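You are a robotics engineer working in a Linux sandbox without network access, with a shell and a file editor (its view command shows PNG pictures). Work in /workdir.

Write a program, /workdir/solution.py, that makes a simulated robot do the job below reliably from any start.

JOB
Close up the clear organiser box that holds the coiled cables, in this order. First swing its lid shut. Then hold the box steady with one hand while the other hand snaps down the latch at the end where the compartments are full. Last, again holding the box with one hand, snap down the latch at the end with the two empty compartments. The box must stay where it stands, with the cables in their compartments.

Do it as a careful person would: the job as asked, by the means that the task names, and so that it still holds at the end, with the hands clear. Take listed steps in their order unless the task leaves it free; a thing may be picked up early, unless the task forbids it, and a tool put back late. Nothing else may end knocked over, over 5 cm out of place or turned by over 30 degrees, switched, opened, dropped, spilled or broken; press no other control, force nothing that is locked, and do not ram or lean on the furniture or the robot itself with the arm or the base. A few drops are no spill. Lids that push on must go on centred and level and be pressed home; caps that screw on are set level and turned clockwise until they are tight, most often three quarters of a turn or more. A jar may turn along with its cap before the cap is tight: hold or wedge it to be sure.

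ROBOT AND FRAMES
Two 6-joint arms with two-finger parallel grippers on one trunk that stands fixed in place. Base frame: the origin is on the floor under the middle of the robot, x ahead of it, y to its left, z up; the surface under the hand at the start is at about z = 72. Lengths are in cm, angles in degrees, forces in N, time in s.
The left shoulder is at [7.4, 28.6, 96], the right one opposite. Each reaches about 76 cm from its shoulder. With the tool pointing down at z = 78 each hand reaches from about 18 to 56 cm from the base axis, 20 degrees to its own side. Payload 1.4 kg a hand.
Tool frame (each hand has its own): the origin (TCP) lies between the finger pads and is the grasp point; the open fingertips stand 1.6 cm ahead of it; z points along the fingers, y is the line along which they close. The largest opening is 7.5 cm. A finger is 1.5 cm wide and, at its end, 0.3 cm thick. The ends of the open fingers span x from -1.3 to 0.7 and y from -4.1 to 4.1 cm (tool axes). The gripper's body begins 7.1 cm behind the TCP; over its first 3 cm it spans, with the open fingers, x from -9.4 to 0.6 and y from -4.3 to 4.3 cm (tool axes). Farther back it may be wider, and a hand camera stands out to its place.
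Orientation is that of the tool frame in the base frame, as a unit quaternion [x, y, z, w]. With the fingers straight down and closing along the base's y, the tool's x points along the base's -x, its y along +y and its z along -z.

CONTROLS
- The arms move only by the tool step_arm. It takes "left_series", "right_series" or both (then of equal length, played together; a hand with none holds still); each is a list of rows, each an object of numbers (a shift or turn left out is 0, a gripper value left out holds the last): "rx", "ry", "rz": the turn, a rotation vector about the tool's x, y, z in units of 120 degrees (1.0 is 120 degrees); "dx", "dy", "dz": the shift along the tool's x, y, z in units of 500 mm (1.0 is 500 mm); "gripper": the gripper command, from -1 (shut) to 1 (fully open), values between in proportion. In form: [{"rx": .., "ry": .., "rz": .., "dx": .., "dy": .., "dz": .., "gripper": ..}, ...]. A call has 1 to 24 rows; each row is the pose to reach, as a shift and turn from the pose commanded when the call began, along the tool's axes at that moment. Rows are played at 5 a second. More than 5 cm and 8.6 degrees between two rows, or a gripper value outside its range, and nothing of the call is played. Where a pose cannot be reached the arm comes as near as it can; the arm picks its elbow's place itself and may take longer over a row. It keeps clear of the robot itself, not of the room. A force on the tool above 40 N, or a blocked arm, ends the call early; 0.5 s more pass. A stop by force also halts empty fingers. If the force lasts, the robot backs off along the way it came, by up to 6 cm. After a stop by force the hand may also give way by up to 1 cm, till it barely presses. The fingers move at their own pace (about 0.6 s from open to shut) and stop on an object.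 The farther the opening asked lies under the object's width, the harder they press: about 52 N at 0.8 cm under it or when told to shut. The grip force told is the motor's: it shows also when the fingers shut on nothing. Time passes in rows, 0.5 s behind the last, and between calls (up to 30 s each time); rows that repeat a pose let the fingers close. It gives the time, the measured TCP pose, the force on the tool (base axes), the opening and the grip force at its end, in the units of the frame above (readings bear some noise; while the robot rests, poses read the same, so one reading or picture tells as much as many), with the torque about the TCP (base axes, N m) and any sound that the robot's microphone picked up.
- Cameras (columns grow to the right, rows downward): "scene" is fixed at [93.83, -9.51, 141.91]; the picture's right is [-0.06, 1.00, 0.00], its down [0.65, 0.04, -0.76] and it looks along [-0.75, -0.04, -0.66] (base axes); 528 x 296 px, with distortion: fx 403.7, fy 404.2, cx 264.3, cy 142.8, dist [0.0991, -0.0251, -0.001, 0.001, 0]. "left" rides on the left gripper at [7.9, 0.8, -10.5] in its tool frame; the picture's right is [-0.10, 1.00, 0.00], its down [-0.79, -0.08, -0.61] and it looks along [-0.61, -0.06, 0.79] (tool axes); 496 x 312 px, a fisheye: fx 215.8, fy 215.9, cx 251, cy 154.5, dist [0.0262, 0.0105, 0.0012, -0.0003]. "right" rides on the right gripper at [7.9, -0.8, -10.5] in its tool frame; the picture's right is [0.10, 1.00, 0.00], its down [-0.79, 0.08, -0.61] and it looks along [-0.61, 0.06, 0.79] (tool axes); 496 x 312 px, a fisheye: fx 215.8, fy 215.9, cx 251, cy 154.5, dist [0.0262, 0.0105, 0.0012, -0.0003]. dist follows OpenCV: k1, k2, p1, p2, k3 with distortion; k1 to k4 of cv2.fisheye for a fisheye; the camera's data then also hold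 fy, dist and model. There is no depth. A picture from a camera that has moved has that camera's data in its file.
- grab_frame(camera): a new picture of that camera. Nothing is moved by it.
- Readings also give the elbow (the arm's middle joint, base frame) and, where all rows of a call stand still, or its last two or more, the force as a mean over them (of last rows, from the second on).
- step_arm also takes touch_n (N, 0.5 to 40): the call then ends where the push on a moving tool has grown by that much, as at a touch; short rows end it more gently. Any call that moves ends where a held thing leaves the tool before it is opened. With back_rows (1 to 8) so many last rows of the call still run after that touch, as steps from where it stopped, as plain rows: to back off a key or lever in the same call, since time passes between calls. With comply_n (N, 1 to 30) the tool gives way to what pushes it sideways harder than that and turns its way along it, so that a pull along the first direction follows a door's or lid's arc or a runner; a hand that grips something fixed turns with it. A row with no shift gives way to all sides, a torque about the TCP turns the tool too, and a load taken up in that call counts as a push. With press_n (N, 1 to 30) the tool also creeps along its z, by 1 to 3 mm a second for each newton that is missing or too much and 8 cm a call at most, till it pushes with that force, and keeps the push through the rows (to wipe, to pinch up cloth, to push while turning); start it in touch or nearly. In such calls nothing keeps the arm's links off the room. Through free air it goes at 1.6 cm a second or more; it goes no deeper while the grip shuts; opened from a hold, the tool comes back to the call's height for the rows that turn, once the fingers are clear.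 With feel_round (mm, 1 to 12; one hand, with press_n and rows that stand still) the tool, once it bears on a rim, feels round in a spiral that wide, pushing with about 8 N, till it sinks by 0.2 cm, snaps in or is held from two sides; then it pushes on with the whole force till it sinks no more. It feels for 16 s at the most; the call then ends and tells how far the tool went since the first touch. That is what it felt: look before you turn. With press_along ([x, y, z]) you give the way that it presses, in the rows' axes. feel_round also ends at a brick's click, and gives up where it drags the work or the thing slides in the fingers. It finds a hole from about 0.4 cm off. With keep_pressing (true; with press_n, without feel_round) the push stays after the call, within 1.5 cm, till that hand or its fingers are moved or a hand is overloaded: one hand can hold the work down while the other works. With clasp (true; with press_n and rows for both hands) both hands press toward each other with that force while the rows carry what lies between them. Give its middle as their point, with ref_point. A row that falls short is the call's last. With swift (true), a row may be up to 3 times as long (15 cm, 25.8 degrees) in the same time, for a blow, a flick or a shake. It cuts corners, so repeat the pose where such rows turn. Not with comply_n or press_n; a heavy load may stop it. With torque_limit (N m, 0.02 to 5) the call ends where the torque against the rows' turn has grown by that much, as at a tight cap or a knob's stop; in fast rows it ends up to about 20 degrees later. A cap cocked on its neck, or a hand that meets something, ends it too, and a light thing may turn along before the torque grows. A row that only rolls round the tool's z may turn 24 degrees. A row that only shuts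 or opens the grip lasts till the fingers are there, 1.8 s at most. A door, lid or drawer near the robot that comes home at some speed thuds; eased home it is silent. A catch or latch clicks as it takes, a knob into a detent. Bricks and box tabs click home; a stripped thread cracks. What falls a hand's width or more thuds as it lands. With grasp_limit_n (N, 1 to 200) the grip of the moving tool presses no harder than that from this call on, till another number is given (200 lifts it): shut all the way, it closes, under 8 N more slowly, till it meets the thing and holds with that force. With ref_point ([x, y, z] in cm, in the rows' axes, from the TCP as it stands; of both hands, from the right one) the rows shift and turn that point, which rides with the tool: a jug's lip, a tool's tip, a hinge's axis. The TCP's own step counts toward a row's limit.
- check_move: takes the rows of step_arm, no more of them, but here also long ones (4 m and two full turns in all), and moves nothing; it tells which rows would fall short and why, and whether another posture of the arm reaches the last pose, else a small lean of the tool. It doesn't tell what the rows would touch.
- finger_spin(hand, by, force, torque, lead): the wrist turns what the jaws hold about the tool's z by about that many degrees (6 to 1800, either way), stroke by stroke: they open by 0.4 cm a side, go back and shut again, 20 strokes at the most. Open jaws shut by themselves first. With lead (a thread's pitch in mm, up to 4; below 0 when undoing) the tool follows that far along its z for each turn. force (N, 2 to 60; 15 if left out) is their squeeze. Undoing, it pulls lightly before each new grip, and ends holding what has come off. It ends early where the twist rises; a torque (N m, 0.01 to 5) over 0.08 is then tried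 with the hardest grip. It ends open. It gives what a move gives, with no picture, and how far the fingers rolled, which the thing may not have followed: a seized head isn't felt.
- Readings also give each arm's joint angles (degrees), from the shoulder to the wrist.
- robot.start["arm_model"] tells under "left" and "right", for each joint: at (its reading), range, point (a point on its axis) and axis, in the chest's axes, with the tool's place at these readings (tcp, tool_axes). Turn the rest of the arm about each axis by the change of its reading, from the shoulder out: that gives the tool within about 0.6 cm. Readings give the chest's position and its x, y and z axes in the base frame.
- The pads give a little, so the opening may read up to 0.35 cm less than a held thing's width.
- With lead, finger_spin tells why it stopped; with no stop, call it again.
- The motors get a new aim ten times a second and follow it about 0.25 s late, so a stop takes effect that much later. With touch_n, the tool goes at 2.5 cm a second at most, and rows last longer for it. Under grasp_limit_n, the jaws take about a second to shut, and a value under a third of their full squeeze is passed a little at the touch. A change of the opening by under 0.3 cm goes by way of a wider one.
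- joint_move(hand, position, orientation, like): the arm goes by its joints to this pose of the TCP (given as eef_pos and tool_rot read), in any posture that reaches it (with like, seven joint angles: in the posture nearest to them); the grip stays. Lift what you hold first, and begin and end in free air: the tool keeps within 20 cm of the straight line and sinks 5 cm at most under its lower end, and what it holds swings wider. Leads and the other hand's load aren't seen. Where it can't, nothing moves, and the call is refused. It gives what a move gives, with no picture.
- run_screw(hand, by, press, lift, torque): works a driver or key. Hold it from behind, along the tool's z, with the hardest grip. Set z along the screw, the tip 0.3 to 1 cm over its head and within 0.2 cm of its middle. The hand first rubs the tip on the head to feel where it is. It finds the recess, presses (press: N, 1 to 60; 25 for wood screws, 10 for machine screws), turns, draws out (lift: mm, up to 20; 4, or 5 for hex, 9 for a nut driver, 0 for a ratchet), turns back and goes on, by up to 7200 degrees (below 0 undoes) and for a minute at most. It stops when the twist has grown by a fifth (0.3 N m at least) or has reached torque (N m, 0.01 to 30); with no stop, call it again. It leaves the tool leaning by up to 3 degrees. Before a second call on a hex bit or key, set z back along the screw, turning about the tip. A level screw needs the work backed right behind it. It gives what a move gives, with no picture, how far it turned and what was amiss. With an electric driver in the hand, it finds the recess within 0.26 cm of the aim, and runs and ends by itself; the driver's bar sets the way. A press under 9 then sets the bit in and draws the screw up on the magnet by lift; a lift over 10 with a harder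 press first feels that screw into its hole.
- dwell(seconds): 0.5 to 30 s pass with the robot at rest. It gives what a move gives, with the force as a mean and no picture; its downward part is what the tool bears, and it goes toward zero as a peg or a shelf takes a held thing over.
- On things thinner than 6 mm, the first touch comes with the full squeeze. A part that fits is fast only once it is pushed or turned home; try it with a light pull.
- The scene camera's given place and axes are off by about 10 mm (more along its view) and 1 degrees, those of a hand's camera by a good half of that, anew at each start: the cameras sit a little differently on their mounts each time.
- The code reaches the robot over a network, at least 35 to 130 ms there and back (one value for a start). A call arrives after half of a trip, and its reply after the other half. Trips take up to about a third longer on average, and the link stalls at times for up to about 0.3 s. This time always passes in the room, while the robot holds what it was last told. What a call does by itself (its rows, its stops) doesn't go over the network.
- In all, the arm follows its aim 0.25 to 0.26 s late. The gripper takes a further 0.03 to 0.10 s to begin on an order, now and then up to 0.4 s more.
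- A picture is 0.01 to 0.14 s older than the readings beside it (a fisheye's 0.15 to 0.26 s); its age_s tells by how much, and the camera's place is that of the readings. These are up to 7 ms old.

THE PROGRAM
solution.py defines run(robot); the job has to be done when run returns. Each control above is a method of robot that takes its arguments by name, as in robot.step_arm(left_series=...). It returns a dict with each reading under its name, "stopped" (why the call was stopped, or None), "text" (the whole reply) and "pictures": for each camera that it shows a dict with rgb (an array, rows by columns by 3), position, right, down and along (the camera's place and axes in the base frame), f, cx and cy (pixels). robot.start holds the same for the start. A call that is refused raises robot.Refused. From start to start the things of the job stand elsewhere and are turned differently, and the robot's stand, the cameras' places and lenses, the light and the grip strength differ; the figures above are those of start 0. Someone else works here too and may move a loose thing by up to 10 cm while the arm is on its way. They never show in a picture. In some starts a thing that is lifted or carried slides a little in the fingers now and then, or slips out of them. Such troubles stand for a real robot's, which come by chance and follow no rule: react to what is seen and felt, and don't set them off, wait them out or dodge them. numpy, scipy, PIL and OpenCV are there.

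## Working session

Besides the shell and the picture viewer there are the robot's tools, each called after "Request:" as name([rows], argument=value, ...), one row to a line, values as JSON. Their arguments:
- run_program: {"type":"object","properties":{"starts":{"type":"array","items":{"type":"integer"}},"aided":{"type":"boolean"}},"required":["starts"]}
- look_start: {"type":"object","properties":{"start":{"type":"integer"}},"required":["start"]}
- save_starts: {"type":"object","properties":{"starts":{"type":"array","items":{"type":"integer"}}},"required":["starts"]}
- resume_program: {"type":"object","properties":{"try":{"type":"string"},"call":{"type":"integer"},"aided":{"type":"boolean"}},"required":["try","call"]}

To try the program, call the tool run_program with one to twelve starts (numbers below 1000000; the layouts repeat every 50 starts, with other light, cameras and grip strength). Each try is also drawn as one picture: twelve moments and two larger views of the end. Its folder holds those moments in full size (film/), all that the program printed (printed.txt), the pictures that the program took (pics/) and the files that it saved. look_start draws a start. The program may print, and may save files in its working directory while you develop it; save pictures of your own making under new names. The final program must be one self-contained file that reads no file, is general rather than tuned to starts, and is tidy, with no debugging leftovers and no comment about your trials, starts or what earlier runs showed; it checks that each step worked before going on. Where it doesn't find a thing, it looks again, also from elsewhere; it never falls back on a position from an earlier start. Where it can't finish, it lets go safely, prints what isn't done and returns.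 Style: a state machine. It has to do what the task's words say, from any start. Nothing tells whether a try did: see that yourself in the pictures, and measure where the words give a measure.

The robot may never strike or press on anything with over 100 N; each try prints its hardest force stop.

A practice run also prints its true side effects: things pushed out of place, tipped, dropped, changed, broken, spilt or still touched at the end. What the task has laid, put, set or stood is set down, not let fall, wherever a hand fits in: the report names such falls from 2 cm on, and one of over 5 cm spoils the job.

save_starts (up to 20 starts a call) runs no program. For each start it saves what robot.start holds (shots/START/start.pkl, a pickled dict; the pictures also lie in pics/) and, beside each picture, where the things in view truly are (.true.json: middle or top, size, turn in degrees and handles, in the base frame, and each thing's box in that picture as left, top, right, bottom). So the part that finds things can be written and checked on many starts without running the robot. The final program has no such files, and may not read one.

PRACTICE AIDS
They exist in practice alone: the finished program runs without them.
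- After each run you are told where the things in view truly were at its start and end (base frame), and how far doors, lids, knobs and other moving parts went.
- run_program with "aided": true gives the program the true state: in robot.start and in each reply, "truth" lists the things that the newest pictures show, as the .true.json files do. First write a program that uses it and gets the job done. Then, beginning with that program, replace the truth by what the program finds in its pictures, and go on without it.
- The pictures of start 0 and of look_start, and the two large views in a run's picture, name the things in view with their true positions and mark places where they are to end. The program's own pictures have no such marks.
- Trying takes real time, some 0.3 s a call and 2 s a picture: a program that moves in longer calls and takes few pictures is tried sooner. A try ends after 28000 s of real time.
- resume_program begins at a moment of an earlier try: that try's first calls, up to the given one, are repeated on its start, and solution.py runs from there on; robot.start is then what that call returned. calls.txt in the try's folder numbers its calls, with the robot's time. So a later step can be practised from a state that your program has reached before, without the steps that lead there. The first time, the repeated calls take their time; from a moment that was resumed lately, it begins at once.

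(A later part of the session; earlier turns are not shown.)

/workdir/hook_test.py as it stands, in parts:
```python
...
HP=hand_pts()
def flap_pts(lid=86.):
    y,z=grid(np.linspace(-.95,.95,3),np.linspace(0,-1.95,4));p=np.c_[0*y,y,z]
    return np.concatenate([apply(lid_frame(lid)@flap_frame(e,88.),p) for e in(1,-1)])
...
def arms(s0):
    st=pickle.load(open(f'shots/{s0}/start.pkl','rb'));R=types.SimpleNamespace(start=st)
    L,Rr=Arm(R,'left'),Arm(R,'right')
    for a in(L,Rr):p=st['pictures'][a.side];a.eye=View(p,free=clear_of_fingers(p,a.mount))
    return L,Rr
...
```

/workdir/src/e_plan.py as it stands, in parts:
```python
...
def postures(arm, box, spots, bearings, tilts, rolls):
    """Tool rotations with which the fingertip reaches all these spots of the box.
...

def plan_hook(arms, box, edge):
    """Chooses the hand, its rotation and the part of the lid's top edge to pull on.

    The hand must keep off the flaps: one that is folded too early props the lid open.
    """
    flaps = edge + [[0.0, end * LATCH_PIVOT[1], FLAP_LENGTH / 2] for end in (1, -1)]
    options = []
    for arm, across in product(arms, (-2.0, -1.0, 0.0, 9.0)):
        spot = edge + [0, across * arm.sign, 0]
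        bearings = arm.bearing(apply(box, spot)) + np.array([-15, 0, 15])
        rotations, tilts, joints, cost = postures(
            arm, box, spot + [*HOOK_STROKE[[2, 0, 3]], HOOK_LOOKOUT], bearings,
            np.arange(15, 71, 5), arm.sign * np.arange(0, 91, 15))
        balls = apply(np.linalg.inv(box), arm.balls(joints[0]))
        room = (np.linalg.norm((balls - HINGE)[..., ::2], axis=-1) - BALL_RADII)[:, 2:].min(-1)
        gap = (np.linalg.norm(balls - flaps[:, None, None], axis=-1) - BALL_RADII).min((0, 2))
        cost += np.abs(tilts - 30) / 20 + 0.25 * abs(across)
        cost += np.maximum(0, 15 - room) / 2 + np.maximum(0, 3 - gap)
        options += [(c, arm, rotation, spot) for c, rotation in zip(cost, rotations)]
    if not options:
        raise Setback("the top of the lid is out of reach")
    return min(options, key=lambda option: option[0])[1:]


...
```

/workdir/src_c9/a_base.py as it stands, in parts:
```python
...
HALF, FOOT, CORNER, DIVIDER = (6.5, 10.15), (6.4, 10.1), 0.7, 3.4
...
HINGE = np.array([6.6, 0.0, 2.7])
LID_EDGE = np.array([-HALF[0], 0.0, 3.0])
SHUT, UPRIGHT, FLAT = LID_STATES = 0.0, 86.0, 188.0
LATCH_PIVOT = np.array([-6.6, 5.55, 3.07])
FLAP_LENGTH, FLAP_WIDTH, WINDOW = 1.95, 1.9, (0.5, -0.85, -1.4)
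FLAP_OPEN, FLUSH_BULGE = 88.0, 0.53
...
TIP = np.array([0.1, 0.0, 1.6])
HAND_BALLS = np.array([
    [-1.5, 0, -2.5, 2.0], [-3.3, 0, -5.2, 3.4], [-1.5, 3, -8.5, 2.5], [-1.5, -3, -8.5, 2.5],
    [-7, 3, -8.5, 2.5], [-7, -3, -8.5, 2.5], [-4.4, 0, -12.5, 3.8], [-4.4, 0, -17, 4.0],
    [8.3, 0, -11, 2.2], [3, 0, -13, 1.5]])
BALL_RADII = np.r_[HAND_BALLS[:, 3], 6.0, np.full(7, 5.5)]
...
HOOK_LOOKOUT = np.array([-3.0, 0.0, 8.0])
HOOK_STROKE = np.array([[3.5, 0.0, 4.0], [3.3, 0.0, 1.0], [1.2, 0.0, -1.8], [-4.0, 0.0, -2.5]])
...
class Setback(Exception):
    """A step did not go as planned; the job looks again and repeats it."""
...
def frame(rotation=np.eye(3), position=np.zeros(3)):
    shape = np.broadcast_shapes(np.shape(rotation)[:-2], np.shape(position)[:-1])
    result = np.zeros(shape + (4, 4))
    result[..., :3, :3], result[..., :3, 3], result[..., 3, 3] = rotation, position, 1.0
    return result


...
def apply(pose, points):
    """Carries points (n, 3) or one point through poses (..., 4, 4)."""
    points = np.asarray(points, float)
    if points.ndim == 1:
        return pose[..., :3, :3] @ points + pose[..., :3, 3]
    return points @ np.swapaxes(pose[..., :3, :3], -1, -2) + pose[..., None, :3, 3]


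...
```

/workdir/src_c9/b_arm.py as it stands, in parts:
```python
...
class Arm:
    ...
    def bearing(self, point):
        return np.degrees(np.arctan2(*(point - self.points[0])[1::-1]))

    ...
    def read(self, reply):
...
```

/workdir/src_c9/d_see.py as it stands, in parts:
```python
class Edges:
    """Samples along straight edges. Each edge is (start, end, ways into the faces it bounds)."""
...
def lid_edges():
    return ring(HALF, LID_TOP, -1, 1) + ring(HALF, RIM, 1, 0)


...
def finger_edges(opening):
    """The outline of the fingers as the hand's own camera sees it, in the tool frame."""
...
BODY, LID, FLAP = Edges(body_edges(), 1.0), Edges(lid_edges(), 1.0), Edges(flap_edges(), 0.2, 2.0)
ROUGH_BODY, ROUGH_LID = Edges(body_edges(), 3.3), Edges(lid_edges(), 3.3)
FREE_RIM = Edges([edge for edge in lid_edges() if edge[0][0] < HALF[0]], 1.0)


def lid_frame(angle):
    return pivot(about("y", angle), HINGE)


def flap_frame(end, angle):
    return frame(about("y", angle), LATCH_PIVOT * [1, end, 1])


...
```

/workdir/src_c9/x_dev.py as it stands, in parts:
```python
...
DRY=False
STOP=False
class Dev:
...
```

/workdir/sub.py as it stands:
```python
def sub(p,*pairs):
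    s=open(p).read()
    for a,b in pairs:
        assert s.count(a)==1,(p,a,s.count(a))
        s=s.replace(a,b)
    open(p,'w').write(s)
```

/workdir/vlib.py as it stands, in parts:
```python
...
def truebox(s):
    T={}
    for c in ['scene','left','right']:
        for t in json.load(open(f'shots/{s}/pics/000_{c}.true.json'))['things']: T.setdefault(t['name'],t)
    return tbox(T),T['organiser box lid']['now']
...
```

```bash
cd /workdir && python - <<'E'
from sub import sub
sub('src/e_plan.py',
('''    flaps = edge + [[0.0, end * LATCH_PIVOT[1], FLAP_LENGTH / 2] for end in (1, -1)]
''','''    flaps = edge + [[0.0, end * LATCH_PIVOT[1], FLAP_LENGTH / 2] for end in (1, -1)]
'''),
('''        rotations, tilts, joints, cost = postures(
            arm, box, spot + [*HOOK_STROKE[[2, 0, 3]], HOOK_LOOKOUT], bearings,
            np.arange(15, 71, 5), arm.sign * np.arange(0, 91, 15))
        balls = apply(np.linalg.inv(box), arm.balls(joints[0]))
        room = (np.linalg.norm((balls - HINGE)[..., ::2], axis=-1) - BALL_RADII)[:, 2:].min(-1)
        gap = (np.linalg.norm(balls - flaps[:, None, None], axis=-1) - BALL_RADII).min((0, 2))
        cost += np.abs(tilts - 30) / 20 + 0.25 * abs(across)
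        cost += np.maximum(0, 15 - room) / 2 + np.maximum(0, 3 - gap)
''','''        rotations, tilts, joints, cost = postures(
            arm, box, spot + [*HOOK_STROKE[[2, 1, 0, 3]], HOOK_LOOKOUT], bearings,
            np.arange(15, 71, 5), arm.sign * np.arange(0, 91, 15))
        balls = apply(np.linalg.inv(box), arm.balls(joints[:2]))
        room = (np.linalg.norm((balls[0] - HINGE)[..., ::2], axis=-1) - BALL_RADII)[:, 2:].min(-1)
        gap = np.linalg.norm(balls[..., None] - flaps.T, axis=-2).min((0, 3)) - BALL_RADII
        cost += np.abs(tilts - 30) / 20 + 0.25 * abs(across)
        cost += np.maximum(0, 15 - room) / 2 + 2 * np.maximum(0, 3 - gap.min(-1))
'''))
E
export OMP_NUM_THREADS=1 OPENBLAS_NUM_THREADS=1; time python hook_test.py $(seq 0 39) 69.18,-3.65,-15.1 68,-3,-15 66,0,-15 66,0,30 62,-8,30 62,8,30
```

```text
0 47,-15,-15 R b31 t30 r-90 e88 v0.0 clear 2.5
1 48,16,-15 L b-18 t50 r90 e113 v0.0 clear 2.5
2 59,3,-15 L b-26 t50 r90 e59 v0.0 clear 2.4
3 54,2,-15 R b45 t45 r-90 e64 v0.0 clear 1.0
4 51,6,-15 L b-27 t35 r90 e67 v0.0 clear 2.5
5 46,11,-15 L b-24 t40 r90 e100 v0.0 clear 2.6
6 49,7,-15 L b-26 t35 r90 e77 v0.0 clear 2.5
7 41,9,-15 R b57 t30 r-75 e63 v0.0 clear 1.2
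8 46,11,-15 L b-24 t40 r90 e100 v0.0 clear 2.6
9 46,-10,-15 R b38 t30 r-90 e87 v0.0 clear 2.1
10 53,-4,-15 R b40 t35 r-90 e59 v0.0 clear 1.8
11 50,7,-15 L b-26 t35 r90 e74 v0.0 clear 2.5
12 45,12,-15 L b-24 t40 r90 e105 v0.0 clear 2.5
13 48,-7,-15 R b39 t30 r-90 e75 v0.0 clear 2.0
14 54,-4,30 L b-45 t45 r90 e62 v0.0 clear 1.0
15 55,0,30 L b-57 t40 r90 e60 v-1.0 clear 1.0
16 62,1,-15 R b41 t60 r-90 e56 v0.0 clear 0.8
17 61,-4,-15 R b37 t50 r-90 e56 v0.0 clear 1.5
18 54,-9,-15 R b35 t35 r-90 e66 v0.0 clear 2.1
19 68,-4,-15 R b44 t55 r-90 e59 v-9.0 clear 1.9
20 62,-0,-15 R b39 t60 r-90 e62 v0.0 clear 0.9
21 56,1,-15 R b43 t45 r-90 e61 v0.0 clear 1.2
22 49,8,-15 L b-26 t35 r90 e78 v0.0 clear 2.5
23 54,-1,-15 R b42 t40 r-90 e63 v0.0 clear 1.4
24 60,-3,-15 R b38 t50 r-90 e59 v0.0 clear 1.3
25 57,-5,-15 R b37 t45 r-90 e64 v0.0 clear 1.6
26 56,1,-15 R b43 t45 r-90 e61 v0.0 clear 1.2
27 49,-7,-15 R b39 t30 r-90 e74 v0.0 clear 2.0
28 50,6,-15 L b-27 t35 r90 e71 v0.0 clear 2.5
29 59,-2,-15 R b39 t50 r-90 e62 v0.0 clear 1.3
30 59,4,-15 L b-25 t50 r90 e58 v0.0 clear 2.4
31 44,6,-15 R b54 t30 r-90 e66 v0.0 clear 1.1
32 49,15,-15 L b-19 t50 r90 e109 v0.0 clear 2.5
33 51,-4,-15 R b56 t30 r-90 e62 v0.0 clear 0.9
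34 46,-10,-15 R b38 t30 r-90 e87 v0.0 clear 2.1
35 52,5,-15 L b-27 t35 r90 e63 v0.0 clear 2.5
36 56,1,-15 R b43 t45 r-90 e59 v0.0 clear 1.2
37 60,4,-15 L b-25 t55 r90 e65 v0.0 clear 2.3
38 50,-12,-15 R b33 t30 r-90 e76 v0.0 clear 2.4
39 52,-3,-15 R b41 t35 r-90 e63 v0.0 clear 1.7
69.18,-3.65,-15.1 69,-4,-15 R b44 t60 r-90 e59 v-9.0 clear 2.0
68,-3,-15 68,-3,-15 R b44 t55 r-90 e55 v-9.0 clear 2.0
66,0,-15 66,0,-15 R b47 t55 r-90 e62 v-9.0 clear 2.1
66,0,30 66,0,30 L b-63 t45 r90 e60 v9.0 clear 2.3
62,-8,30 62,-8,30 L b-56 t45 r90 e63 v9.0 clear 2.1
62,8,30 62,8,30 L b-47 t50 r75 e60 v0.0 clear 1.0
real	0m35.752s
user	1m7.971s
sys	0m0.910s
```

```bash
cd /workdir && cat > h2.py <<'E'
from hook_test import *
for s in sys.argv[1:]:
    box,_=truebox(s);edge=apply(lid_frame(UPRIGHT),LID_EDGE)
    a,r,spot=plan_hook(arms(s),box,edge);inb=box[:3,:3].T@r;F=flap_pts()
    flaps = edge + [[0.0, end * LATCH_PIVOT[1], FLAP_LENGTH / 2] for end in (1, -1)]
    print(s,'edge',edge,'x axis',inb[:,0])
    for dy in(0,1,2):
      for k in(1,1.5,2):
        p=spot+[0,-dy*a.sign,0]+(HOOK_STROKE[int(k)]+HOOK_STROKE[int(k+.5)])/2
        D=cdist((HP-TIP)@inb.T+p,F);i,j=np.unravel_index(D.argmin(),D.shape)
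        B=(HAND_BALLS[:,:3]-TIP)@inb.T+p
        print(dy,k,D.min().round(1),HP[i],F[j],(cdist(B,flaps).min(1)-HAND_BALLS[:,3]))
E
python h2.py 16 1
```

```text
16 edge [ 6.   0.  15.8] x axis [ 0.6 -0.8 -0. ]
0 1 0.8 [ 0.6  1.9 -3.9] [ 5.8 -4.6 17.8] [ 2.9  3.1  3.6  6.1  7.9  8.9  7.6 11.2  7.8  8.3]
0 1.5 1.5 [ 0.6  0.6 -3.6] [ 5.8 -4.6 17.8] [ 2.7  3.1  4.2  5.4  8.6  8.7  7.7 11.2  7.   7.9]
0 2 2.2 [ 0.6 -1.8 -3.6] [ 5.8 -4.6 17.8] [ 3.2  3.6  5.1  5.   9.5  8.8  8.1 11.5  6.5  7.8]
1 1 1.6 [ 0.6  2.2 -4.5] [ 5.8 -4.6 17.8] [ 3.9  3.8  3.7  6.4  8.3  8.5  7.8 11.1  7.1  7.9]
1 1.5 2.3 [ 0.6  0.7 -4.2] [ 5.8 -4.6 17.8] [ 3.7  3.8  4.3  5.7  9.   8.3  7.8 11.2  6.2  7.4]
1 2 3.0 [ 0.6 -0.7 -4.5] [ 5.8 -4.6 17.8] [ 4.1  4.3  5.2  5.4  9.9  8.4  8.2 11.4  5.6  7.3]
2 1 2.3 [-2.1 -0.2 -0.8] [ 5.8  4.6 17.8] [ 3.1  3.4  3.9  6.8  8.1  8.2  8.  11.1  6.4  7.5]
2 1.5 2.0 [-1.8 -0.6 -0.3] [ 6.   4.6 16.5] [ 2.9  3.4  4.5  6.1  8.8  8.   8.1 11.2  5.4  7.1]
2 2 2.2 [-1.5 -0.5  0.2] [ 6.   4.6 15.9] [ 3.3  3.9  5.4  5.8  9.7  8.1  8.4 11.4  4.8  6.9]
1 edge [ 6.   0.  15.8] x axis [ 0.3  1.  -0. ]
0 1 2.8 [-2.9 -0.3 -1.9] [ 5.8 -4.6 17.8] [ 3.7  3.1  8.1  6.2  7.4  6.8  9.4 13.6  8.   9.9]
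0 1.5 2.5 [-2.9  1.1 -1.9] [ 5.8 -4.6 17.8] [ 3.3  2.8  7.4  6.4  6.7  7.2  9.2 13.4  7.4  9.5]
0 2 2.9 [-3.4  1.4 -2.6] [ 5.8 -4.6 17.8] [ 3.5  3.   6.8  7.   6.4  7.9  9.2 13.4  7.   9.3]
1 1 1.9 [-2.9 -0.3 -1.9] [ 5.8 -4.6 17.8] [ 2.8  2.5  7.9  6.7  7.4  6.7  9.1 13.3  7.6  9.9]
1 1.5 1.6 [-2.9  1.1 -1.9] [ 5.8 -4.6 17.8] [ 2.4  2.2  7.1  6.9  6.7  7.1  8.9 13.2  6.9  9.5]
1 2 2.1 [-2.4  0.8 -1.2] [ 6.  -4.6 16.5] [ 2.6  2.4  6.6  7.5  6.4  7.8  8.9 13.2  6.5  9.3]
2 1 1.0 [-2.6 -0.9 -1.6] [ 5.8 -4.6 17.8] [ 2.   2.1  7.5  6.7  7.5  6.6  8.8 13.1  7.2 10. ]
2 1.5 0.7 [-2.6  0.9 -1.6] [ 5.8 -4.6 17.8] [ 1.5  1.8  6.7  6.9  6.8  7.1  8.6 12.9  6.5  9.5]
2 2 1.2 [-1.8  0.6 -0.3] [ 6.  -4.6 15.9] [ 1.8  2.   6.1  7.5  6.5  7.8  8.7 12.9  6.1  9.4]
```

```bash
cd /workdir && python - <<'E'
from sub import sub
s=open('src/e_plan.py').read()
a=s.index('def plan_hook');b=s.index('    if not options:\n        raise Setback("the top of the lid')
s=s[:a]+'''def flap_gap(rotation, spots):
    """How far the shut fingers stay from the upright lid's flaps, all in the box frame."""
    flaps = [apply(lid_frame(UPRIGHT) @ flap_frame(end, FLAP_OPEN), FLAP.points) for end in (1, -1)]
    fingers = apply(frame(rotation, spots), SHUT_FINGERS.points - TIP)
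    return cdist(np.concatenate(flaps), np.concatenate(fingers)).min()


def plan_hook(arms, box, edge):
    """Chooses the hand, its rotation and the part of the lid's top edge to pull on.

    The fingers must keep off the flaps: one that is folded too early props the lid open.
    """
    options = []
    for arm, across in product(arms, (-2.0, -1.0, 0.0, 9.0)):
        spot = edge + [0, across * arm.sign, 0]
        bearings = arm.bearing(apply(box, spot)) + np.array([-15, 0, 15])
        rotations, tilts, joints, cost = postures(
            arm, box, spot + [*HOOK_STROKE[[2, 0, 3]], HOOK_LOOKOUT], bearings,
            np.arange(15, 71, 5), arm.sign * np.arange(0, 91, 15))
        from_hinge = (arm.balls(joints[0]) - apply(box, HINGE)) @ box[:3, :3]
        room = (np.hypot(from_hinge[..., 0], from_hinge[..., 2]) - BALL_RADII)[:, 2:].min(-1)
        gap = np.array([flap_gap(one, spot + HOOK_STROKE[1:3]) for one in box[:3, :3].T @ rotations])
        cost += np.abs(tilts - 30) / 20 + 0.25 * abs(across)
        cost += np.maximum(0, 15 - room) / 2 + 2 * np.maximum(0, 2.2 - gap)
        options += [(c, arm, rotation, spot) for c, rotation in zip(cost, rotations)]
'''+s[b:]
open('src/e_plan.py','w').write(s)
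sub('src/d_see.py',('FREE_RIM = Edges([edge for edge in lid_edges() if edge[0][0] < HALF[0]], 1.0)\n','FREE_RIM = Edges([edge for edge in lid_edges() if edge[0][0] < HALF[0]], 1.0)\nSHUT_FINGERS = Edges(finger_edges(0.0), 0.5)\n'))
E
export OMP_NUM_THREADS=1 OPENBLAS_NUM_THREADS=1; time python hook_test.py $(seq 0 39) 69.18,-3.65,-15.1 68,-3,-15 66,0,-15 66,0,30 62,-8,30 62,8,30
```

```text
0 47,-15,-15 R b31 t30 r-90 e88 v0.0 clear 2.5
1 48,16,-15 L b-18 t30 r90 e85 v0.0 clear 1.8
2 59,3,-15 L b-26 t50 r90 e59 v0.0 clear 2.4
3 54,2,-15 L b-13 t45 r90 e62 v0.0 clear 2.1
4 51,6,-15 L b-12 t35 r90 e62 v0.0 clear 1.7
5 46,11,-15 L b-24 t30 r90 e85 v0.0 clear 2.1
6 49,7,-15 L b-26 t30 r90 e67 v0.0 clear 2.2
7 41,9,-15 L b-14 t30 r90 e93 v0.0 clear 1.6
8 46,11,-15 L b-24 t30 r90 e85 v0.0 clear 2.1
9 46,-10,-15 R b38 t30 r-90 e87 v0.0 clear 2.1
10 53,-4,-15 R b40 t35 r-90 e59 v0.0 clear 1.8
11 50,7,-15 L b-26 t30 r90 e64 v0.0 clear 2.2
12 45,12,-15 L b-24 t30 r90 e90 v0.0 clear 2.1
13 48,-7,-15 R b39 t30 r-90 e75 v0.0 clear 2.0
14 54,-4,30 R b14 t40 r-90 e58 v0.0 clear 2.0
15 55,0,30 R b16 t50 r-90 e66 v0.0 clear 2.4
16 62,1,-15 L b-26 t65 r90 e61 v0.0 clear 2.2
17 61,-4,-15 R b37 t50 r-90 e53 v1.0 clear 2.2
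18 54,-9,-15 R b35 t35 r-90 e66 v0.0 clear 2.1
19 68,-4,-15 R b44 t55 r-90 e59 v-9.0 clear 1.9
20 62,-0,-15 L b-12 t65 r90 e55 v0.0 clear 2.4
21 56,1,-15 L b-14 t50 r90 e64 v0.0 clear 2.2
22 49,8,-15 L b-26 t30 r90 e69 v0.0 clear 2.2
23 54,-1,-15 R b42 t40 r-90 e63 v0.0 clear 1.4
24 60,-3,-15 R b39 t50 r-90 e56 v1.0 clear 2.0
25 57,-5,-15 R b37 t45 r-75 e59 v0.0 clear 2.0
26 56,1,-15 L b-14 t50 r90 e62 v0.0 clear 2.3
27 49,-7,-15 R b39 t30 r-90 e74 v0.0 clear 2.0
28 50,6,-15 L b-27 t30 r90 e60 v0.0 clear 2.3
29 59,-2,-15 R b40 t50 r-90 e59 v1.0 clear 2.0
30 59,4,-15 L b-10 t55 r90 e64 v0.0 clear 2.1
31 44,6,-15 L b-15 t30 r90 e81 v0.0 clear 1.7
32 49,15,-15 L b-19 t30 r90 e81 v0.0 clear 1.8
33 51,-4,-15 R b41 t35 r-90 e69 v0.0 clear 1.7
34 46,-10,-15 R b38 t30 r-90 e87 v0.0 clear 2.1
35 52,5,-15 L b-27 t35 r90 e63 v0.0 clear 2.5
36 56,1,-15 L b-14 t50 r90 e61 v0.0 clear 2.2
37 60,4,-15 L b-10 t55 r90 e61 v0.0 clear 2.1
38 50,-12,-15 R b33 t30 r-90 e76 v0.0 clear 2.4
39 52,-3,-15 R b41 t35 r-90 e63 v0.0 clear 1.7
69.18,-3.65,-15.1 69,-4,-15 R b44 t60 r-90 e59 v-9.0 clear 2.0
68,-3,-15 68,-3,-15 R b44 t55 r-90 e55 v-9.0 clear 2.0
66,0,-15 66,0,-15 R b47 t55 r-90 e62 v-9.0 clear 2.1
66,0,30 66,0,30 L b-48 t45 r90 e57 v9.0 clear 1.9
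62,-8,30 62,-8,30 R b7 t55 r-90 e62 v0.0 clear 1.9
62,8,30 62,8,30 L b-48 t50 r90 e58 v-2.0 clear 2.0
real	0m30.739s
user	0m57.809s
sys	0m0.757s
```

```bash
cd /workdir && sed -i 's/^STOP=False/STOP=True/' src/x_dev.py && sh build.sh x_dev.py && grep -n "^STOP" solution.py
```

```text
1142:STOP=True
```

Request:
run_program(starts=[319,369,269,316,320,314,315,303,321,307,331,317], aided=true)

```text
start 319: the program ran to its end; ended at 66 s after 44 calls; force stops 0; side effects: none; picture: runs/042_start319/film.png
truly, at the start (base frame, cm): organiser box lid middle [74.0, -5.6, 81.3], turned to 86.2 degrees (shut 0.0, open 200.0); clear organiser box middle [67.3, -3.8, 73.3], turned -105.0 degrees; coiled ivory cable small plug middle [61.9, -3.3, 73.4], turned 161.0 degrees; right bench drawer middle [31.5, -24.2, 59.3], slid to 0.0 (shut 0.0, open 36.0)
truly, at the end (base frame, cm): organiser box lid middle [67.5, -3.8, 75.3], turned to -0.0 degrees (shut 0.0, open 200.0); clear organiser box middle [67.4, -3.8, 73.3], turned -105.0 degrees; right bench drawer middle [31.5, -24.2, 59.3], slid to 0.0 (shut 0.0, open 36.0)
truly, parts that move: organiser box lid turns from 0 (shut) to 200 (open) degrees: 86.2 at the start, -0 to 86.2 on the way, -0 at the end; right bench drawer slides from 0 (shut) to 360 (open) mm: 0 at the start, 0 to 0 on the way, 0 at the end; fan speed dial turns from 0 (shut) to 240 (open) degrees: 0 at the start, 0 to 0 on the way, 0 at the end; right organiser box latch turns from 0 (shut) to 110 (open) degrees: 88 at the start, 88 to 88 on the way, 88 at the end
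Not done: snap the full end's latch, snap the empty end's latch

start 369: the program ran to its end; ended at 66 s after 44 calls; force stops 0; side effects: none; picture: runs/042_start369/film.png
truly, at the start (base frame, cm): organiser box lid middle [74.0, -5.6, 81.3], turned to 86.2 degrees (shut 0.0, open 200.0); clear organiser box middle [67.3, -3.8, 73.3], turned -105.0 degrees; right bench drawer middle [31.5, -24.2, 59.3], slid to 0.0 (shut 0.0, open 36.0); coiled ivory cable small plug middle [61.9, -3.3, 73.4], turned 161.0 degrees
truly, at the end (base frame, cm): organiser box lid middle [67.5, -3.8, 75.3], turned to -0.0 degrees (shut 0.0, open 200.0); clear organiser box middle [67.3, -3.8, 73.3], turned -105.0 degrees; right bench drawer middle [31.5, -24.2, 59.3], slid to 0.0 (shut 0.0, open 36.0)
truly, parts that move: organiser box lid turns from 0 (shut) to 200 (open) degrees: 86.2 at the start, -0 to 86.2 on the way, -0 at the end; right bench drawer slides from 0 (shut) to 360 (open) mm: 0 at the start, 0 to 0 on the way, 0 at the end; fan speed dial turns from 0 (shut) to 240 (open) degrees: 0 at the start, 0 to 0 on the way, 0 at the end; right organiser box latch turns from 0 (shut) to 110 (open) degrees: 88 at the start, 88 to 88 on the way, 88 at the end
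Not done: snap the full end's latch, snap the empty end's latch

start 269: the program ran to its end; ended at 88 s after 58 calls; force stops 0; side effects: none; picture: runs/042_start269/film.png
truly, at the start (base frame, cm): organiser box lid middle [74.0, -5.6, 81.3], turned to 86.2 degrees (shut 0.0, open 200.0); clear organiser box middle [67.3, -3.8, 73.3], turned -105.0 degrees; right bench drawer middle [31.5, -24.2, 59.3], slid to 0.0 (shut 0.0, open 36.0)
truly, at the end (base frame, cm): organiser box lid middle [67.5, -3.8, 75.3], turned to -0.0 degrees (shut 0.0, open 200.0); clear organiser box middle [67.4, -3.8, 73.3], turned -105.0 degrees; coiled ivory cable small plug middle [61.9, -3.3, 73.5], turned 161.0 degrees; front left coiled white cable wide plug middle [64.7, 4.0, 73.4], turned 15.0 degrees; coiled ivory cable middle [64.4, -2.8, 72.7]; coiled ivory cable wide plug middle [66.0, -3.7, 73.4], turned -168.0 degrees
truly, parts that move: organiser box lid turns from 0 (shut) to 200 (open) degrees: 86.2 at the start, -0 to 86.2 on the way, -0 at the end; right bench drawer slides from 0 (shut) to 360 (open) mm: 0 at the start, 0 to 0 on the way, 0 at the end; right organiser box latch turns from 0 (shut) to 110 (open) degrees: 88 at the start, 88 to 88 on the way, 88 at the end
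Setback: the lid lies flat on the bench, where no finger gets behind it
Setback: the lid lies flat on the bench, where no finger gets behind it
Not done: snap the full end's latch, snap the empty end's latch

start 316: the program ran to its end; ended at 55 s after 39 calls; force stops 0; side effects: none; picture: runs/042_start316/film.png
truly, at the start (base frame, cm): organiser box lid middle [69.0, -0.5, 81.3], turned to 86.5 degrees (shut 0.0, open 200.0); clear organiser box middle [62.2, 1.3, 73.3], turned -105.0 degrees; coiled ivory cable small plug middle [56.7, 1.7, 73.5], turned 163.0 degrees; right bench drawer middle [28.0, -20.7, 59.3], slid to 0.0 (shut 0.0, open 36.0); front left coiled white cable wide plug middle [59.6, 8.9, 73.4], turned 18.0 degrees
truly, at the end (base frame, cm): organiser box lid middle [62.4, 1.2, 75.3], turned to -0.0 degrees (shut 0.0, open 200.0); clear organiser box middle [62.2, 1.3, 73.3], turned -105.0 degrees; front left coiled white cable wide plug middle [59.6, 8.9, 73.4], turned 19.0 degrees; right bench drawer middle [28.0, -20.7, 59.3], slid to 0.0 (shut 0.0, open 36.0); coiled ivory cable small plug middle [56.7, 1.7, 73.5], turned 163.0 degrees; front left coiled white cable middle [61.2, 8.3, 72.7]; front left coiled white cable small plug middle [63.4, 9.7, 73.4], turned 7.0 degrees
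truly, parts that move: organiser box lid turns from 0 (shut) to 200 (open) degrees: 86.5 at the start, -0 to 86.5 on the way, -0 at the end; right bench drawer slides from 0 (shut) to 360 (open) mm: 0 at the start, 0 to 0 on the way, 0 at the end; left organiser box latch turns from 0 (shut) to 110 (open) degrees: 88 at the start, 88 to 88 on the way, 88 at the end
Not done: snap the full end's latch, snap the empty end's latch

start 320: the program ran to its end; ended at 54 s after 39 calls; force stops 0; side effects: none; picture: runs/042_start320/film.png
truly, at the start (base frame, cm): organiser box lid middle [68.5, -2.1, 81.3], turned to 86.3 degrees (shut 0.0, open 200.0); clear organiser box middle [61.7, -0.3, 73.3], turned -105.0 degrees; coiled ivory cable small plug middle [56.3, 0.3, 74.0], turned 159.0 degrees; front left coiled white cable wide plug middle [59.1, 7.6, 73.4], turned 14.0 degrees; front left coiled white cable middle [60.7, 6.7, 72.7]; coiled ivory cable middle [58.8, 0.7, 72.8]; front left coiled white cable small plug middle [62.5, 8.3, 73.4], turned 19.0 degrees; right bench drawer middle [28.0, -27.8, 59.3], slid to 0.0 (shut 0.0, open 36.0); coiled ivory cable wide plug middle [60.4, -0.5, 73.5], turned -172.0 degrees
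truly, at the end (base frame, cm): organiser box lid middle [61.9, -0.4, 75.3], turned to -0.0 degrees (shut 0.0, open 200.0); clear organiser box middle [61.7, -0.3, 73.3], turned -105.0 degrees; front left coiled white cable wide plug middle [59.1, 7.6, 73.4], turned 14.0 degrees; right bench drawer middle [28.0, -27.8, 59.3], slid to 0.0 (shut 0.0, open 36.0); coiled ivory cable small plug middle [56.3, 0.3, 73.9], turned 159.0 degrees; front left coiled white cable middle [60.7, 6.7, 72.7]; front left coiled white cable small plug middle [62.5, 8.3, 73.4], turned 19.0 degrees
truly, parts that move: organiser box lid turns from 0 (shut) to 200 (open) degrees: 86.3 at the start, -0 to 86.3 on the way, -0 at the end; right bench drawer slides from 0 (shut) to 360 (open) mm: 0 at the start, 0 to 0 on the way, 0 at the end; left bench drawer slides from 0 (shut) to 360 (open) mm: 0 at the start, 0 to 0 on the way, 0 at the end; left organiser box latch turns from 0 (shut) to 110 (open) degrees: 88 at the start, 88 to 88 on the way, 88 at the end
Not done: snap the full end's latch, snap the empty end's latch

start 314: the program ran to its end; ended at 56 s after 39 calls; force stops 0; side effects: none; picture: runs/042_start314/film.png
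truly, at the start (base frame, cm): organiser box lid middle [59.9, -0.2, 81.3], turned to 86.2 degrees (shut 0.0, open 200.0); clear organiser box middle [53.9, -3.7, 73.3], turned -60.0 degrees; front left coiled white cable wide plug middle [46.5, 0.0, 73.4], turned 61.0 degrees; front left coiled white cable small plug middle [48.4, 3.0, 73.3], turned 61.0 degrees; coiled ivory cable small plug middle [49.6, -7.1, 73.5], turned -154.0 degrees; front left coiled white cable middle [48.2, 0.5, 72.7]; back left coiled white cable small plug middle [51.1, 4.3, 73.4], turned 157.0 degrees; coiled ivory cable middle [51.1, -5.1, 72.7]; coiled ivory cable wide plug middle [53.0, -4.7, 73.5], turned -125.0 degrees; back left coiled white cable middle [53.4, 4.1, 72.7]; back left coiled white cable wide plug middle [54.3, 2.5, 73.4], turned 159.0 degrees; back middle coiled white cable wide plug middle [55.8, -3.1, 73.4], turned 71.0 degrees; back middle coiled white cable small plug middle [56.6, 0.2, 73.5], turned 74.0 degrees; back middle coiled white cable middle [57.0, -2.1, 72.7]
truly, at the end (base frame, cm): organiser box lid middle [54.0, -3.6, 75.3], turned to -0.0 degrees (shut 0.0, open 200.0); clear organiser box middle [53.9, -3.7, 73.3], turned -60.0 degrees; coiled ivory cable small plug middle [49.6, -7.1, 73.5], turned -154.0 degrees; front left coiled white cable small plug middle [48.4, 3.0, 73.3], turned 61.0 degrees; back left coiled white cable small plug middle [51.1, 4.3, 73.4], turned 157.0 degrees; coiled ivory cable middle [51.1, -5.1, 72.7]; front left coiled white cable wide plug middle [46.5, 0.0, 73.4], turned 61.0 degrees; coiled ivory cable wide plug middle [53.0, -4.7, 73.5], turned -125.0 degrees; front left coiled white cable middle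 [48.2, 0.5, 72.7]; back left coiled white cable middle [53.4, 4.1, 72.7]; back left coiled white cable wide plug middle [54.3, 2.5, 73.4], turned 159.0 degrees; back middle coiled white cable wide plug middle [55.8, -3.1, 73.4], turned 71.0 degrees; back middle coiled white cable middle [57.0, -2.1, 72.7]; back middle coiled white cable small plug middle [56.7, 0.2, 73.5], turned 74.0 degrees
truly, parts that move: organiser box lid turns from 0 (shut) to 200 (open) degrees: 86.2 at the start, -0 to 86.2 on the way, -0 at the end; right organiser box latch turns from 0 (shut) to 110 (open) degrees: 88 at the start, 88 to 88 on the way, 88 at the end; left bench drawer slides from 0 (shut) to 360 (open) mm: 0 at the start, 0 to 0 on the way, 0 at the end; right bench drawer slides from 0 (shut) to 360 (open) mm: 0 at the start, 0 to 0 on the way, 0 at the end
Not done: snap the full end's latch, snap the empty end's latch

start 315: the program ran to its end; ended at 54 s after 39 calls; force stops 0; side effects: none; picture: runs/042_start315/film.png
truly, at the start (base frame, cm): organiser box lid middle [60.8, 3.4, 81.3], turned to 86.4 degrees (shut 0.0, open 200.0); clear organiser box middle [54.8, -0.1, 73.3], turned -60.0 degrees; front left coiled white cable wide plug middle [47.4, 3.6, 73.4], turned 59.0 degrees; front left coiled white cable small plug middle [49.2, 6.6, 73.3], turned 64.0 degrees; front left coiled white cable middle [49.1, 4.1, 72.7]; back left coiled white cable small plug middle [52.0, 8.0, 73.4], turned 153.0 degrees; coiled ivory cable small plug middle [50.5, -3.6, 73.5], turned -154.0 degrees; back left coiled white cable middle [54.3, 7.7, 72.7]; back left coiled white cable wide plug middle [55.2, 6.0, 73.7], turned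 156.0 degrees; coiled ivory cable middle [52.0, -1.5, 72.7]; coiled ivory cable wide plug middle [53.7, -1.0, 73.3], turned -123.0 degrees; back middle coiled white cable small plug middle [57.8, 3.9, 73.5], turned 69.0 degrees; back middle coiled white cable wide plug middle [56.8, 0.5, 73.4], turned 73.0 degrees; back middle coiled white cable middle [58.0, 1.5, 72.8]
truly, at the end (base frame, cm): organiser box lid middle [55.0, -0.2, 75.3], turned to -0.0 degrees (shut 0.0, open 200.0); clear organiser box middle [54.9, -0.2, 73.3], turned -60.0 degrees; front left coiled white cable small plug middle [49.4, 6.5, 73.3], turned 62.0 degrees; back left coiled white cable small plug middle [52.1, 7.9, 73.4], turned 153.0 degrees; front left coiled white cable wide plug middle [47.5, 3.5, 73.4], turned 60.0 degrees; front left coiled white cable middle [49.2, 4.1, 72.7]; coiled ivory cable small plug middle [50.6, -3.7, 73.5], turned -154.0 degrees; back left coiled white cable middle [54.4, 7.6, 72.7]; back left coiled white cable wide plug middle [55.3, 5.9, 73.4], turned 158.0 degrees; coiled ivory cable middle [52.1, -1.6, 72.7]; coiled ivory cable wide plug middle [53.8, -1.1, 73.3], turned -123.0 degrees; back middle coiled white cable small plug middle [58.1, 3.8, 73.4], turned 64.0 degrees; left bench drawer middle [44.4, 19.8, 59.3], slid to 0.0 (shut 0.0, open 36.0); back middle coiled white cable wide plug middle [56.9, 0.4, 73.4], turned 74.0 degrees; back middle coiled white cable middle [58.0, 1.4, 72.7]
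truly, parts that move: organiser box lid turns from 0 (shut) to 200 (open) degrees: 86.4 at the start, -0 to 86.4 on the way, -0 at the end; left bench drawer slides from 0 (shut) to 360 (open) mm: 0 at the start, 0 to 0 on the way, 0 at the end; right bench drawer slides from 0 (shut) to 360 (open) mm: 0 at the start, 0 to 0 on the way, 0 at the end; left organiser box latch turns from 0 (shut) to 110 (open) degrees: 88 at the start, 88 to 88 on the way, 88 at the end; socket switch turns from -7 (shut) to 7 (open) degrees: -7 at the start, -7 to -7 on the way, -7 at the end
Not done: snap the full end's latch, snap the empty end's latch

start 303: the program ran to its end; ended at 85 s after 49 calls; force stops 0; side effects: none; picture: runs/042_start303/film.png
truly, at the start (base frame, cm): organiser box lid middle [60.8, 0.6, 81.3], turned to 86.3 degrees (shut 0.0, open 200.0); clear organiser box middle [54.1, 2.4, 73.3], turned -105.0 degrees; coiled ivory cable small plug middle [48.6, 2.9, 73.5], turned 161.0 degrees; front left coiled white cable wide plug middle [51.5, 10.1, 73.4], turned 16.0 degrees; coiled ivory cable middle [51.1, 3.3, 72.7]; coiled ivory cable wide plug middle [52.7, 2.4, 73.3], turned -167.0 degrees; front left coiled white cable middle [53.1, 9.4, 72.7]; front left coiled white cable small plug middle [54.8, 11.0, 73.4], turned 20.0 degrees; back middle coiled white cable wide plug middle [55.9, 1.4, 73.3], turned 28.0 degrees; back middle coiled white cable middle [57.5, 1.2, 72.8]; back left coiled white cable small plug middle [58.1, 10.8, 73.3], turned 90.0 degrees; back left coiled white cable wide plug middle [58.6, 6.4, 73.9], turned 109.0 degrees; back middle coiled white cable small plug middle [59.1, 3.0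, 73.5], turned 21.0 degrees; back left coiled white cable middle [59.2, 8.1, 72.7]; right bench drawer middle [28.0, -27.8, 59.3], slid to 0.0 (shut 0.0, open 36.0)
truly, at the end (base frame, cm): organiser box lid middle [54.2, 2.3, 75.3], turned to -0.0 degrees (shut 0.0, open 200.0); clear organiser box middle [54.1, 2.4, 73.3], turned -105.0 degrees; left organiser box latch middle [48.5, 9.6, 75.0], turned to 88.0 degrees (shut 0.0, open 110.0); red cable middle [65.5, -48.0, 72.2]; front left coiled white cable wide plug middle [51.5, 10.1, 73.4], turned 17.0 degrees; front left coiled white cable small plug middle [54.8, 11.0, 73.4], turned 20.0 degrees; front left coiled white cable middle [53.1, 9.4, 72.7]; back left coiled white cable small plug middle [58.1, 10.8, 73.3], turned 90.0 degrees
truly, parts that move: organiser box lid turns from 0 (shut) to 200 (open) degrees: 86.3 at the start, -0 to 86.3 on the way, -0 at the end; right bench drawer slides from 0 (shut) to 360 (open) mm: 0 at the start, 0 to 0 on the way, 0 at the end; left bench drawer slides from 0 (shut) to 360 (open) mm: 0 at the start, 0 to 0 on the way, 0 at the end; left organiser box latch turns from 0 (shut) to 110 (open) degrees: 88 at the start, 88 to 88 on the way, 88 at the end
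Not done: snap the full end's latch, snap the empty end's latch

start 321: the program ran to its end; ended at 64 s after 44 calls; force stops 0; side effects: none; picture: runs/042_start321/film.png
truly, at the start (base frame, cm): organiser box lid middle [62.0, -0.6, 81.3], turned to 86.3 degrees (shut 0.0, open 200.0); clear organiser box middle [55.3, 1.2, 73.3], turned -105.0 degrees; coiled ivory cable small plug middle [49.9, 1.8, 73.5], turned 160.0 degrees; front left coiled white cable wide plug middle [52.7, 8.9, 73.4], turned 15.0 degrees; coiled ivory cable middle [52.3, 2.1, 72.7]; coiled ivory cable wide plug middle [53.9, 1.4, 73.4], turned -166.0 degrees; front left coiled white cable middle [54.2, 8.1, 72.7]; front left coiled white cable small plug middle [56.0, 9.8, 73.4], turned 20.0 degrees; back middle coiled white cable wide plug middle [57.1, 0.2, 73.3], turned 28.0 degrees; back left coiled white cable small plug middle [59.0, 8.9, 73.4], turned 108.0 degrees; back left coiled white cable wide plug middle [59.9, 5.2, 73.7], turned 111.0 degrees; back middle coiled white cable middle [58.7, 0.0, 72.8]
truly, at the end (base frame, cm): organiser box lid middle [55.4, 1.1, 75.3], turned to -0.0 degrees (shut 0.0, open 200.0); clear organiser box middle [55.3, 1.2, 73.3], turned -105.0 degrees; front left coiled white cable wide plug middle [52.7, 8.9, 73.4], turned 15.0 degrees; front left coiled white cable small plug middle [56.0, 9.8, 73.4], turned 19.0 degrees; front left coiled white cable middle [54.2, 8.1, 72.7]; coiled ivory cable small plug middle [49.9, 1.7, 73.5], turned 160.0 degrees; coiled ivory cable middle [52.3, 2.1, 72.7]; back left coiled white cable small plug middle [59.1, 8.9, 73.4], turned 108.0 degrees; coiled ivory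 cable wide plug middle [53.9, 1.4, 73.4], turned -166.0 degrees; right bench drawer middle [28.0, -27.8, 59.3], slid to 0.0 (shut 0.0, open 36.0); back left coiled white cable wide plug middle [59.9, 5.2, 73.6], turned 112.0 degrees; back left coiled white cable middle [60.4, 7.0, 72.7]
truly, parts that move: organiser box lid turns from 0 (shut) to 200 (open) degrees: 86.3 at the start, -0 to 86.3 on the way, -0 at the end; right bench drawer slides from 0 (shut) to 360 (open) mm: 0 at the start, 0 to 0 on the way, 0 at the end; left organiser box latch turns from 0 (shut) to 110 (open) degrees: 88 at the start, 88 to 88 on the way, 88 at the end
Not done: snap the full end's latch, snap the empty end's latch

start 307: the program ran to its end; ended at 65 s after 44 calls; force stops 0; side effects: none; picture: runs/042_start307/film.png
truly, at the start (base frame, cm): organiser box lid middle [47.4, 6.9, 81.3], turned to 86.1 degrees (shut 0.0, open 200.0); clear organiser box middle [40.7, 8.7, 73.3], turned -105.0 degrees; front left coiled white cable wide plug middle [38.1, 16.4, 73.4], turned 16.0 degrees; front left coiled white cable small plug middle [41.6, 17.2, 73.3], turned 16.0 degrees; front left coiled white cable middle [39.7, 15.6, 72.7]; coiled ivory cable small plug middle [35.3, 9.2, 73.5], turned 160.0 degrees; back left coiled white cable small plug middle [44.4, 16.3, 73.5], turned 111.0 degrees; coiled ivory cable middle [37.7, 9.6, 72.7]; coiled ivory cable wide plug middle [39.3, 8.8, 73.3], turned -166.0 degrees; back left coiled white cable wide plug middle [45.3, 12.8, 73.4], turned 114.0 degrees; back left coiled white cable middle [45.9, 14.5, 72.7]; back middle coiled white cable wide plug middle [42.5, 7.8, 73.3], turned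 25.0 degrees; back middle coiled white cable small plug middle [45.3, 9.5, 73.5], turned 31.0 degrees; back middle coiled white cable middle [44.1, 7.5, 72.7]
truly, at the end (base frame, cm): organiser box lid middle [40.9, 8.6, 75.3], turned to -0.0 degrees (shut 0.0, open 200.0); clear organiser box middle [40.7, 8.7, 73.3], turned -105.0 degrees; front left coiled white cable wide plug middle [38.1, 16.4, 73.4], turned 17.0 degrees; front left coiled white cable small plug middle [41.6, 17.2, 73.3], turned 16.0 degrees; front left coiled white cable middle [39.7, 15.6, 72.7]; back left coiled white cable small plug middle [44.4, 16.3, 73.5], turned 111.0 degrees; coiled ivory cable small plug middle [35.3, 9.2, 73.5], turned 160.0 degrees; coiled ivory cable middle [37.7, 9.6, 72.7]; coiled ivory cable wide plug middle [39.3, 8.8, 73.3], turned -166.0 degrees; back left coiled white cable wide plug middle [45.3, 12.8, 73.4], turned 114.0 degrees; back left coiled white cable middle [45.9, 14.5, 72.7]; back middle coiled white cable small plug middle [45.3, 9.5, 73.5], turned 31.0 degrees; back middle coiled white cable wide plug middle [42.5, 7.8, 73.4], turned 25.0 degrees; back middle coiled white cable middle [44.1, 7.5, 72.7]; right bench drawer middle [20.9, -27.8, 59.3], slid to 0.0 (shut 0.0, open 36.0)
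truly, parts that move: organiser box lid turns from 0 (shut) to 200 (open) degrees: 86.1 at the start, -0 to 86.1 on the way, -0 at the end; right bench drawer slides from 0 (shut) to 360 (open) mm: 0 at the start, 0 to 0 on the way, 0 at the end; left organiser box latch turns from 0 (shut) to 110 (open) degrees: 88 at the start, 88 to 88 on the way, 88 at the end; left bench drawer slides from 0 (shut) to 360 (open) mm: 0 at the start, 0 to 0 on the way, 0 at the end
Not done: snap the full end's latch, snap the empty end's latch

start 331: the program ran to its end; ended at 56 s after 39 calls; force stops 0; side effects: none; picture: runs/042_start331/film.png
truly, at the start (base frame, cm): organiser box lid middle [50.0, 4.3, 81.3], turned to 86.5 degrees (shut 0.0, open 200.0); clear organiser box middle [43.3, 6.1, 73.3], turned -105.0 degrees; front left coiled white cable wide plug middle [40.7, 13.8, 73.4], turned 18.0 degrees; coiled ivory cable small plug middle [37.7, 6.4, 73.3], turned 165.0 degrees; front left coiled white cable middle [42.2, 13.1, 72.7]; front left coiled white cable small plug middle [44.3, 14.6, 73.4], turned 12.0 degrees; coiled ivory cable middle [40.3, 7.1, 72.7]; coiled ivory cable wide plug middle [41.9, 5.9, 73.4], turned -171.0 degrees; back left coiled white cable small plug middle [47.0, 13.8, 73.3], turned 111.0 degrees; back left coiled white cable wide plug middle [47.5, 10.2, 73.5], turned 106.0 degrees; back middle coiled white cable wide plug middle [45.1, 5.2, 73.4], turned 27.0 degrees; back left coiled white cable middle [48.3, 11.9, 72.7]; back middle coiled white cable small plug middle [48.4, 6.8, 73.7], turned 21.0 degrees; back middle coiled white cable middle [46.7, 5.0, 72.8]
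truly, at the end (base frame, cm): organiser box lid middle [43.4, 6.1, 75.3], turned to -0.0 degrees (shut 0.0, open 200.0); clear organiser box middle [43.3, 6.1, 73.3], turned -105.0 degrees; front left coiled white cable wide plug middle [40.7, 13.8, 73.4], turned 18.0 degrees; front left coiled white cable small plug middle [44.3, 14.6, 73.4], turned 12.0 degrees; front left coiled white cable middle [42.2, 13.1, 72.7]; back left coiled white cable small plug middle [47.0, 13.8, 73.3], turned 111.0 degrees; coiled ivory cable small plug middle [37.7, 6.4, 73.4], turned 165.0 degrees; coiled ivory cable middle [40.3, 7.1, 72.7]; back left coiled white cable wide plug middle [47.5, 10.2, 73.5], turned 106.0 degrees; coiled ivory cable wide plug middle [41.9, 5.9, 73.5], turned -171.0 degrees; back left coiled white cable middle [48.3, 11.9, 72.7]; back middle coiled white cable wide plug middle [45.1, 5.2, 73.4], turned 27.0 degrees; back middle coiled white cable small plug middle [48.4, 6.7, 73.7], turned 20.0 degrees; back middle coiled white cable middle [46.7, 5.0, 72.8]; right bench drawer middle [20.9, -27.8, 59.3], slid to 0.0 (shut 0.0, open 36.0)
truly, parts that move: organiser box lid turns from 0 (shut) to 200 (open) degrees: 86.5 at the start, -0 to 86.5 on the way, -0 at the end; right bench drawer slides from 0 (shut) to 360 (open) mm: 0 at the start, 0 to 0 on the way, 0 at the end; left organiser box latch turns from 0 (shut) to 110 (open) degrees: 88 at the start, 88 to 88 on the way, 88 at the end
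Not done: snap the full end's latch, snap the empty end's latch

start 317: the program ran to its end; ended at 56 s after 39 calls; force stops 0; side effects: none; picture: runs/042_start317/film.png
truly, at the start (base frame, cm): organiser box lid middle [67.5, -6.1, 81.3], turned to 86.3 degrees (shut 0.0, open 200.0); clear organiser box middle [60.7, -4.3, 73.3], turned -105.0 degrees; coiled ivory cable small plug middle [55.2, -3.8, 73.5], turned 162.0 degrees; right bench drawer middle [24.5, -24.2, 59.3], slid to 0.0 (shut 0.0, open 36.0); front left coiled white cable wide plug middle [58.1, 3.5, 73.4], turned 15.0 degrees; coiled ivory cable middle [57.8, -3.3, 72.7]; coiled ivory cable wide plug middle [59.3, -4.2, 73.3], turned -167.0 degrees
truly, at the end (base frame, cm): organiser box lid middle [60.9, -4.3, 75.3], turned to -0.0 degrees (shut 0.0, open 200.0); clear organiser box middle [60.7, -4.3, 73.3], turned -105.0 degrees; coiled ivory cable small plug middle [55.3, -3.8, 73.5], turned 162.0 degrees; right bench drawer middle [24.5, -24.2, 59.3], slid to 0.0 (shut 0.0, open 36.0); front left coiled white cable wide plug middle [58.1, 3.5, 73.4], turned 15.0 degrees; coiled ivory cable middle [57.8, -3.3, 72.7]; coiled ivory cable wide plug middle [59.3, -4.2, 73.3], turned -166.0 degrees
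truly, parts that move: organiser box lid turns from 0 (shut) to 200 (open) degrees: 86.3 at the start, -0 to 86.3 on the way, -0 at the end; right bench drawer slides from 0 (shut) to 360 (open) mm: 0 at the start, 0 to 0 on the way, 0 at the end; left bench drawer slides from 0 (shut) to 360 (open) mm: 0 at the start, 0 to 0 on the way, 0 at the end; right organiser box latch turns from 0 (shut) to 110 (open) degrees: 88 at the start, 88 to 88 on the way, 88 at the end; socket switch turns from -7 (shut) to 7 (open) degrees: -7 at the start, -7 to -7 on the way, -7 at the end
Not done: snap the full end's latch, snap the empty end's latch
```

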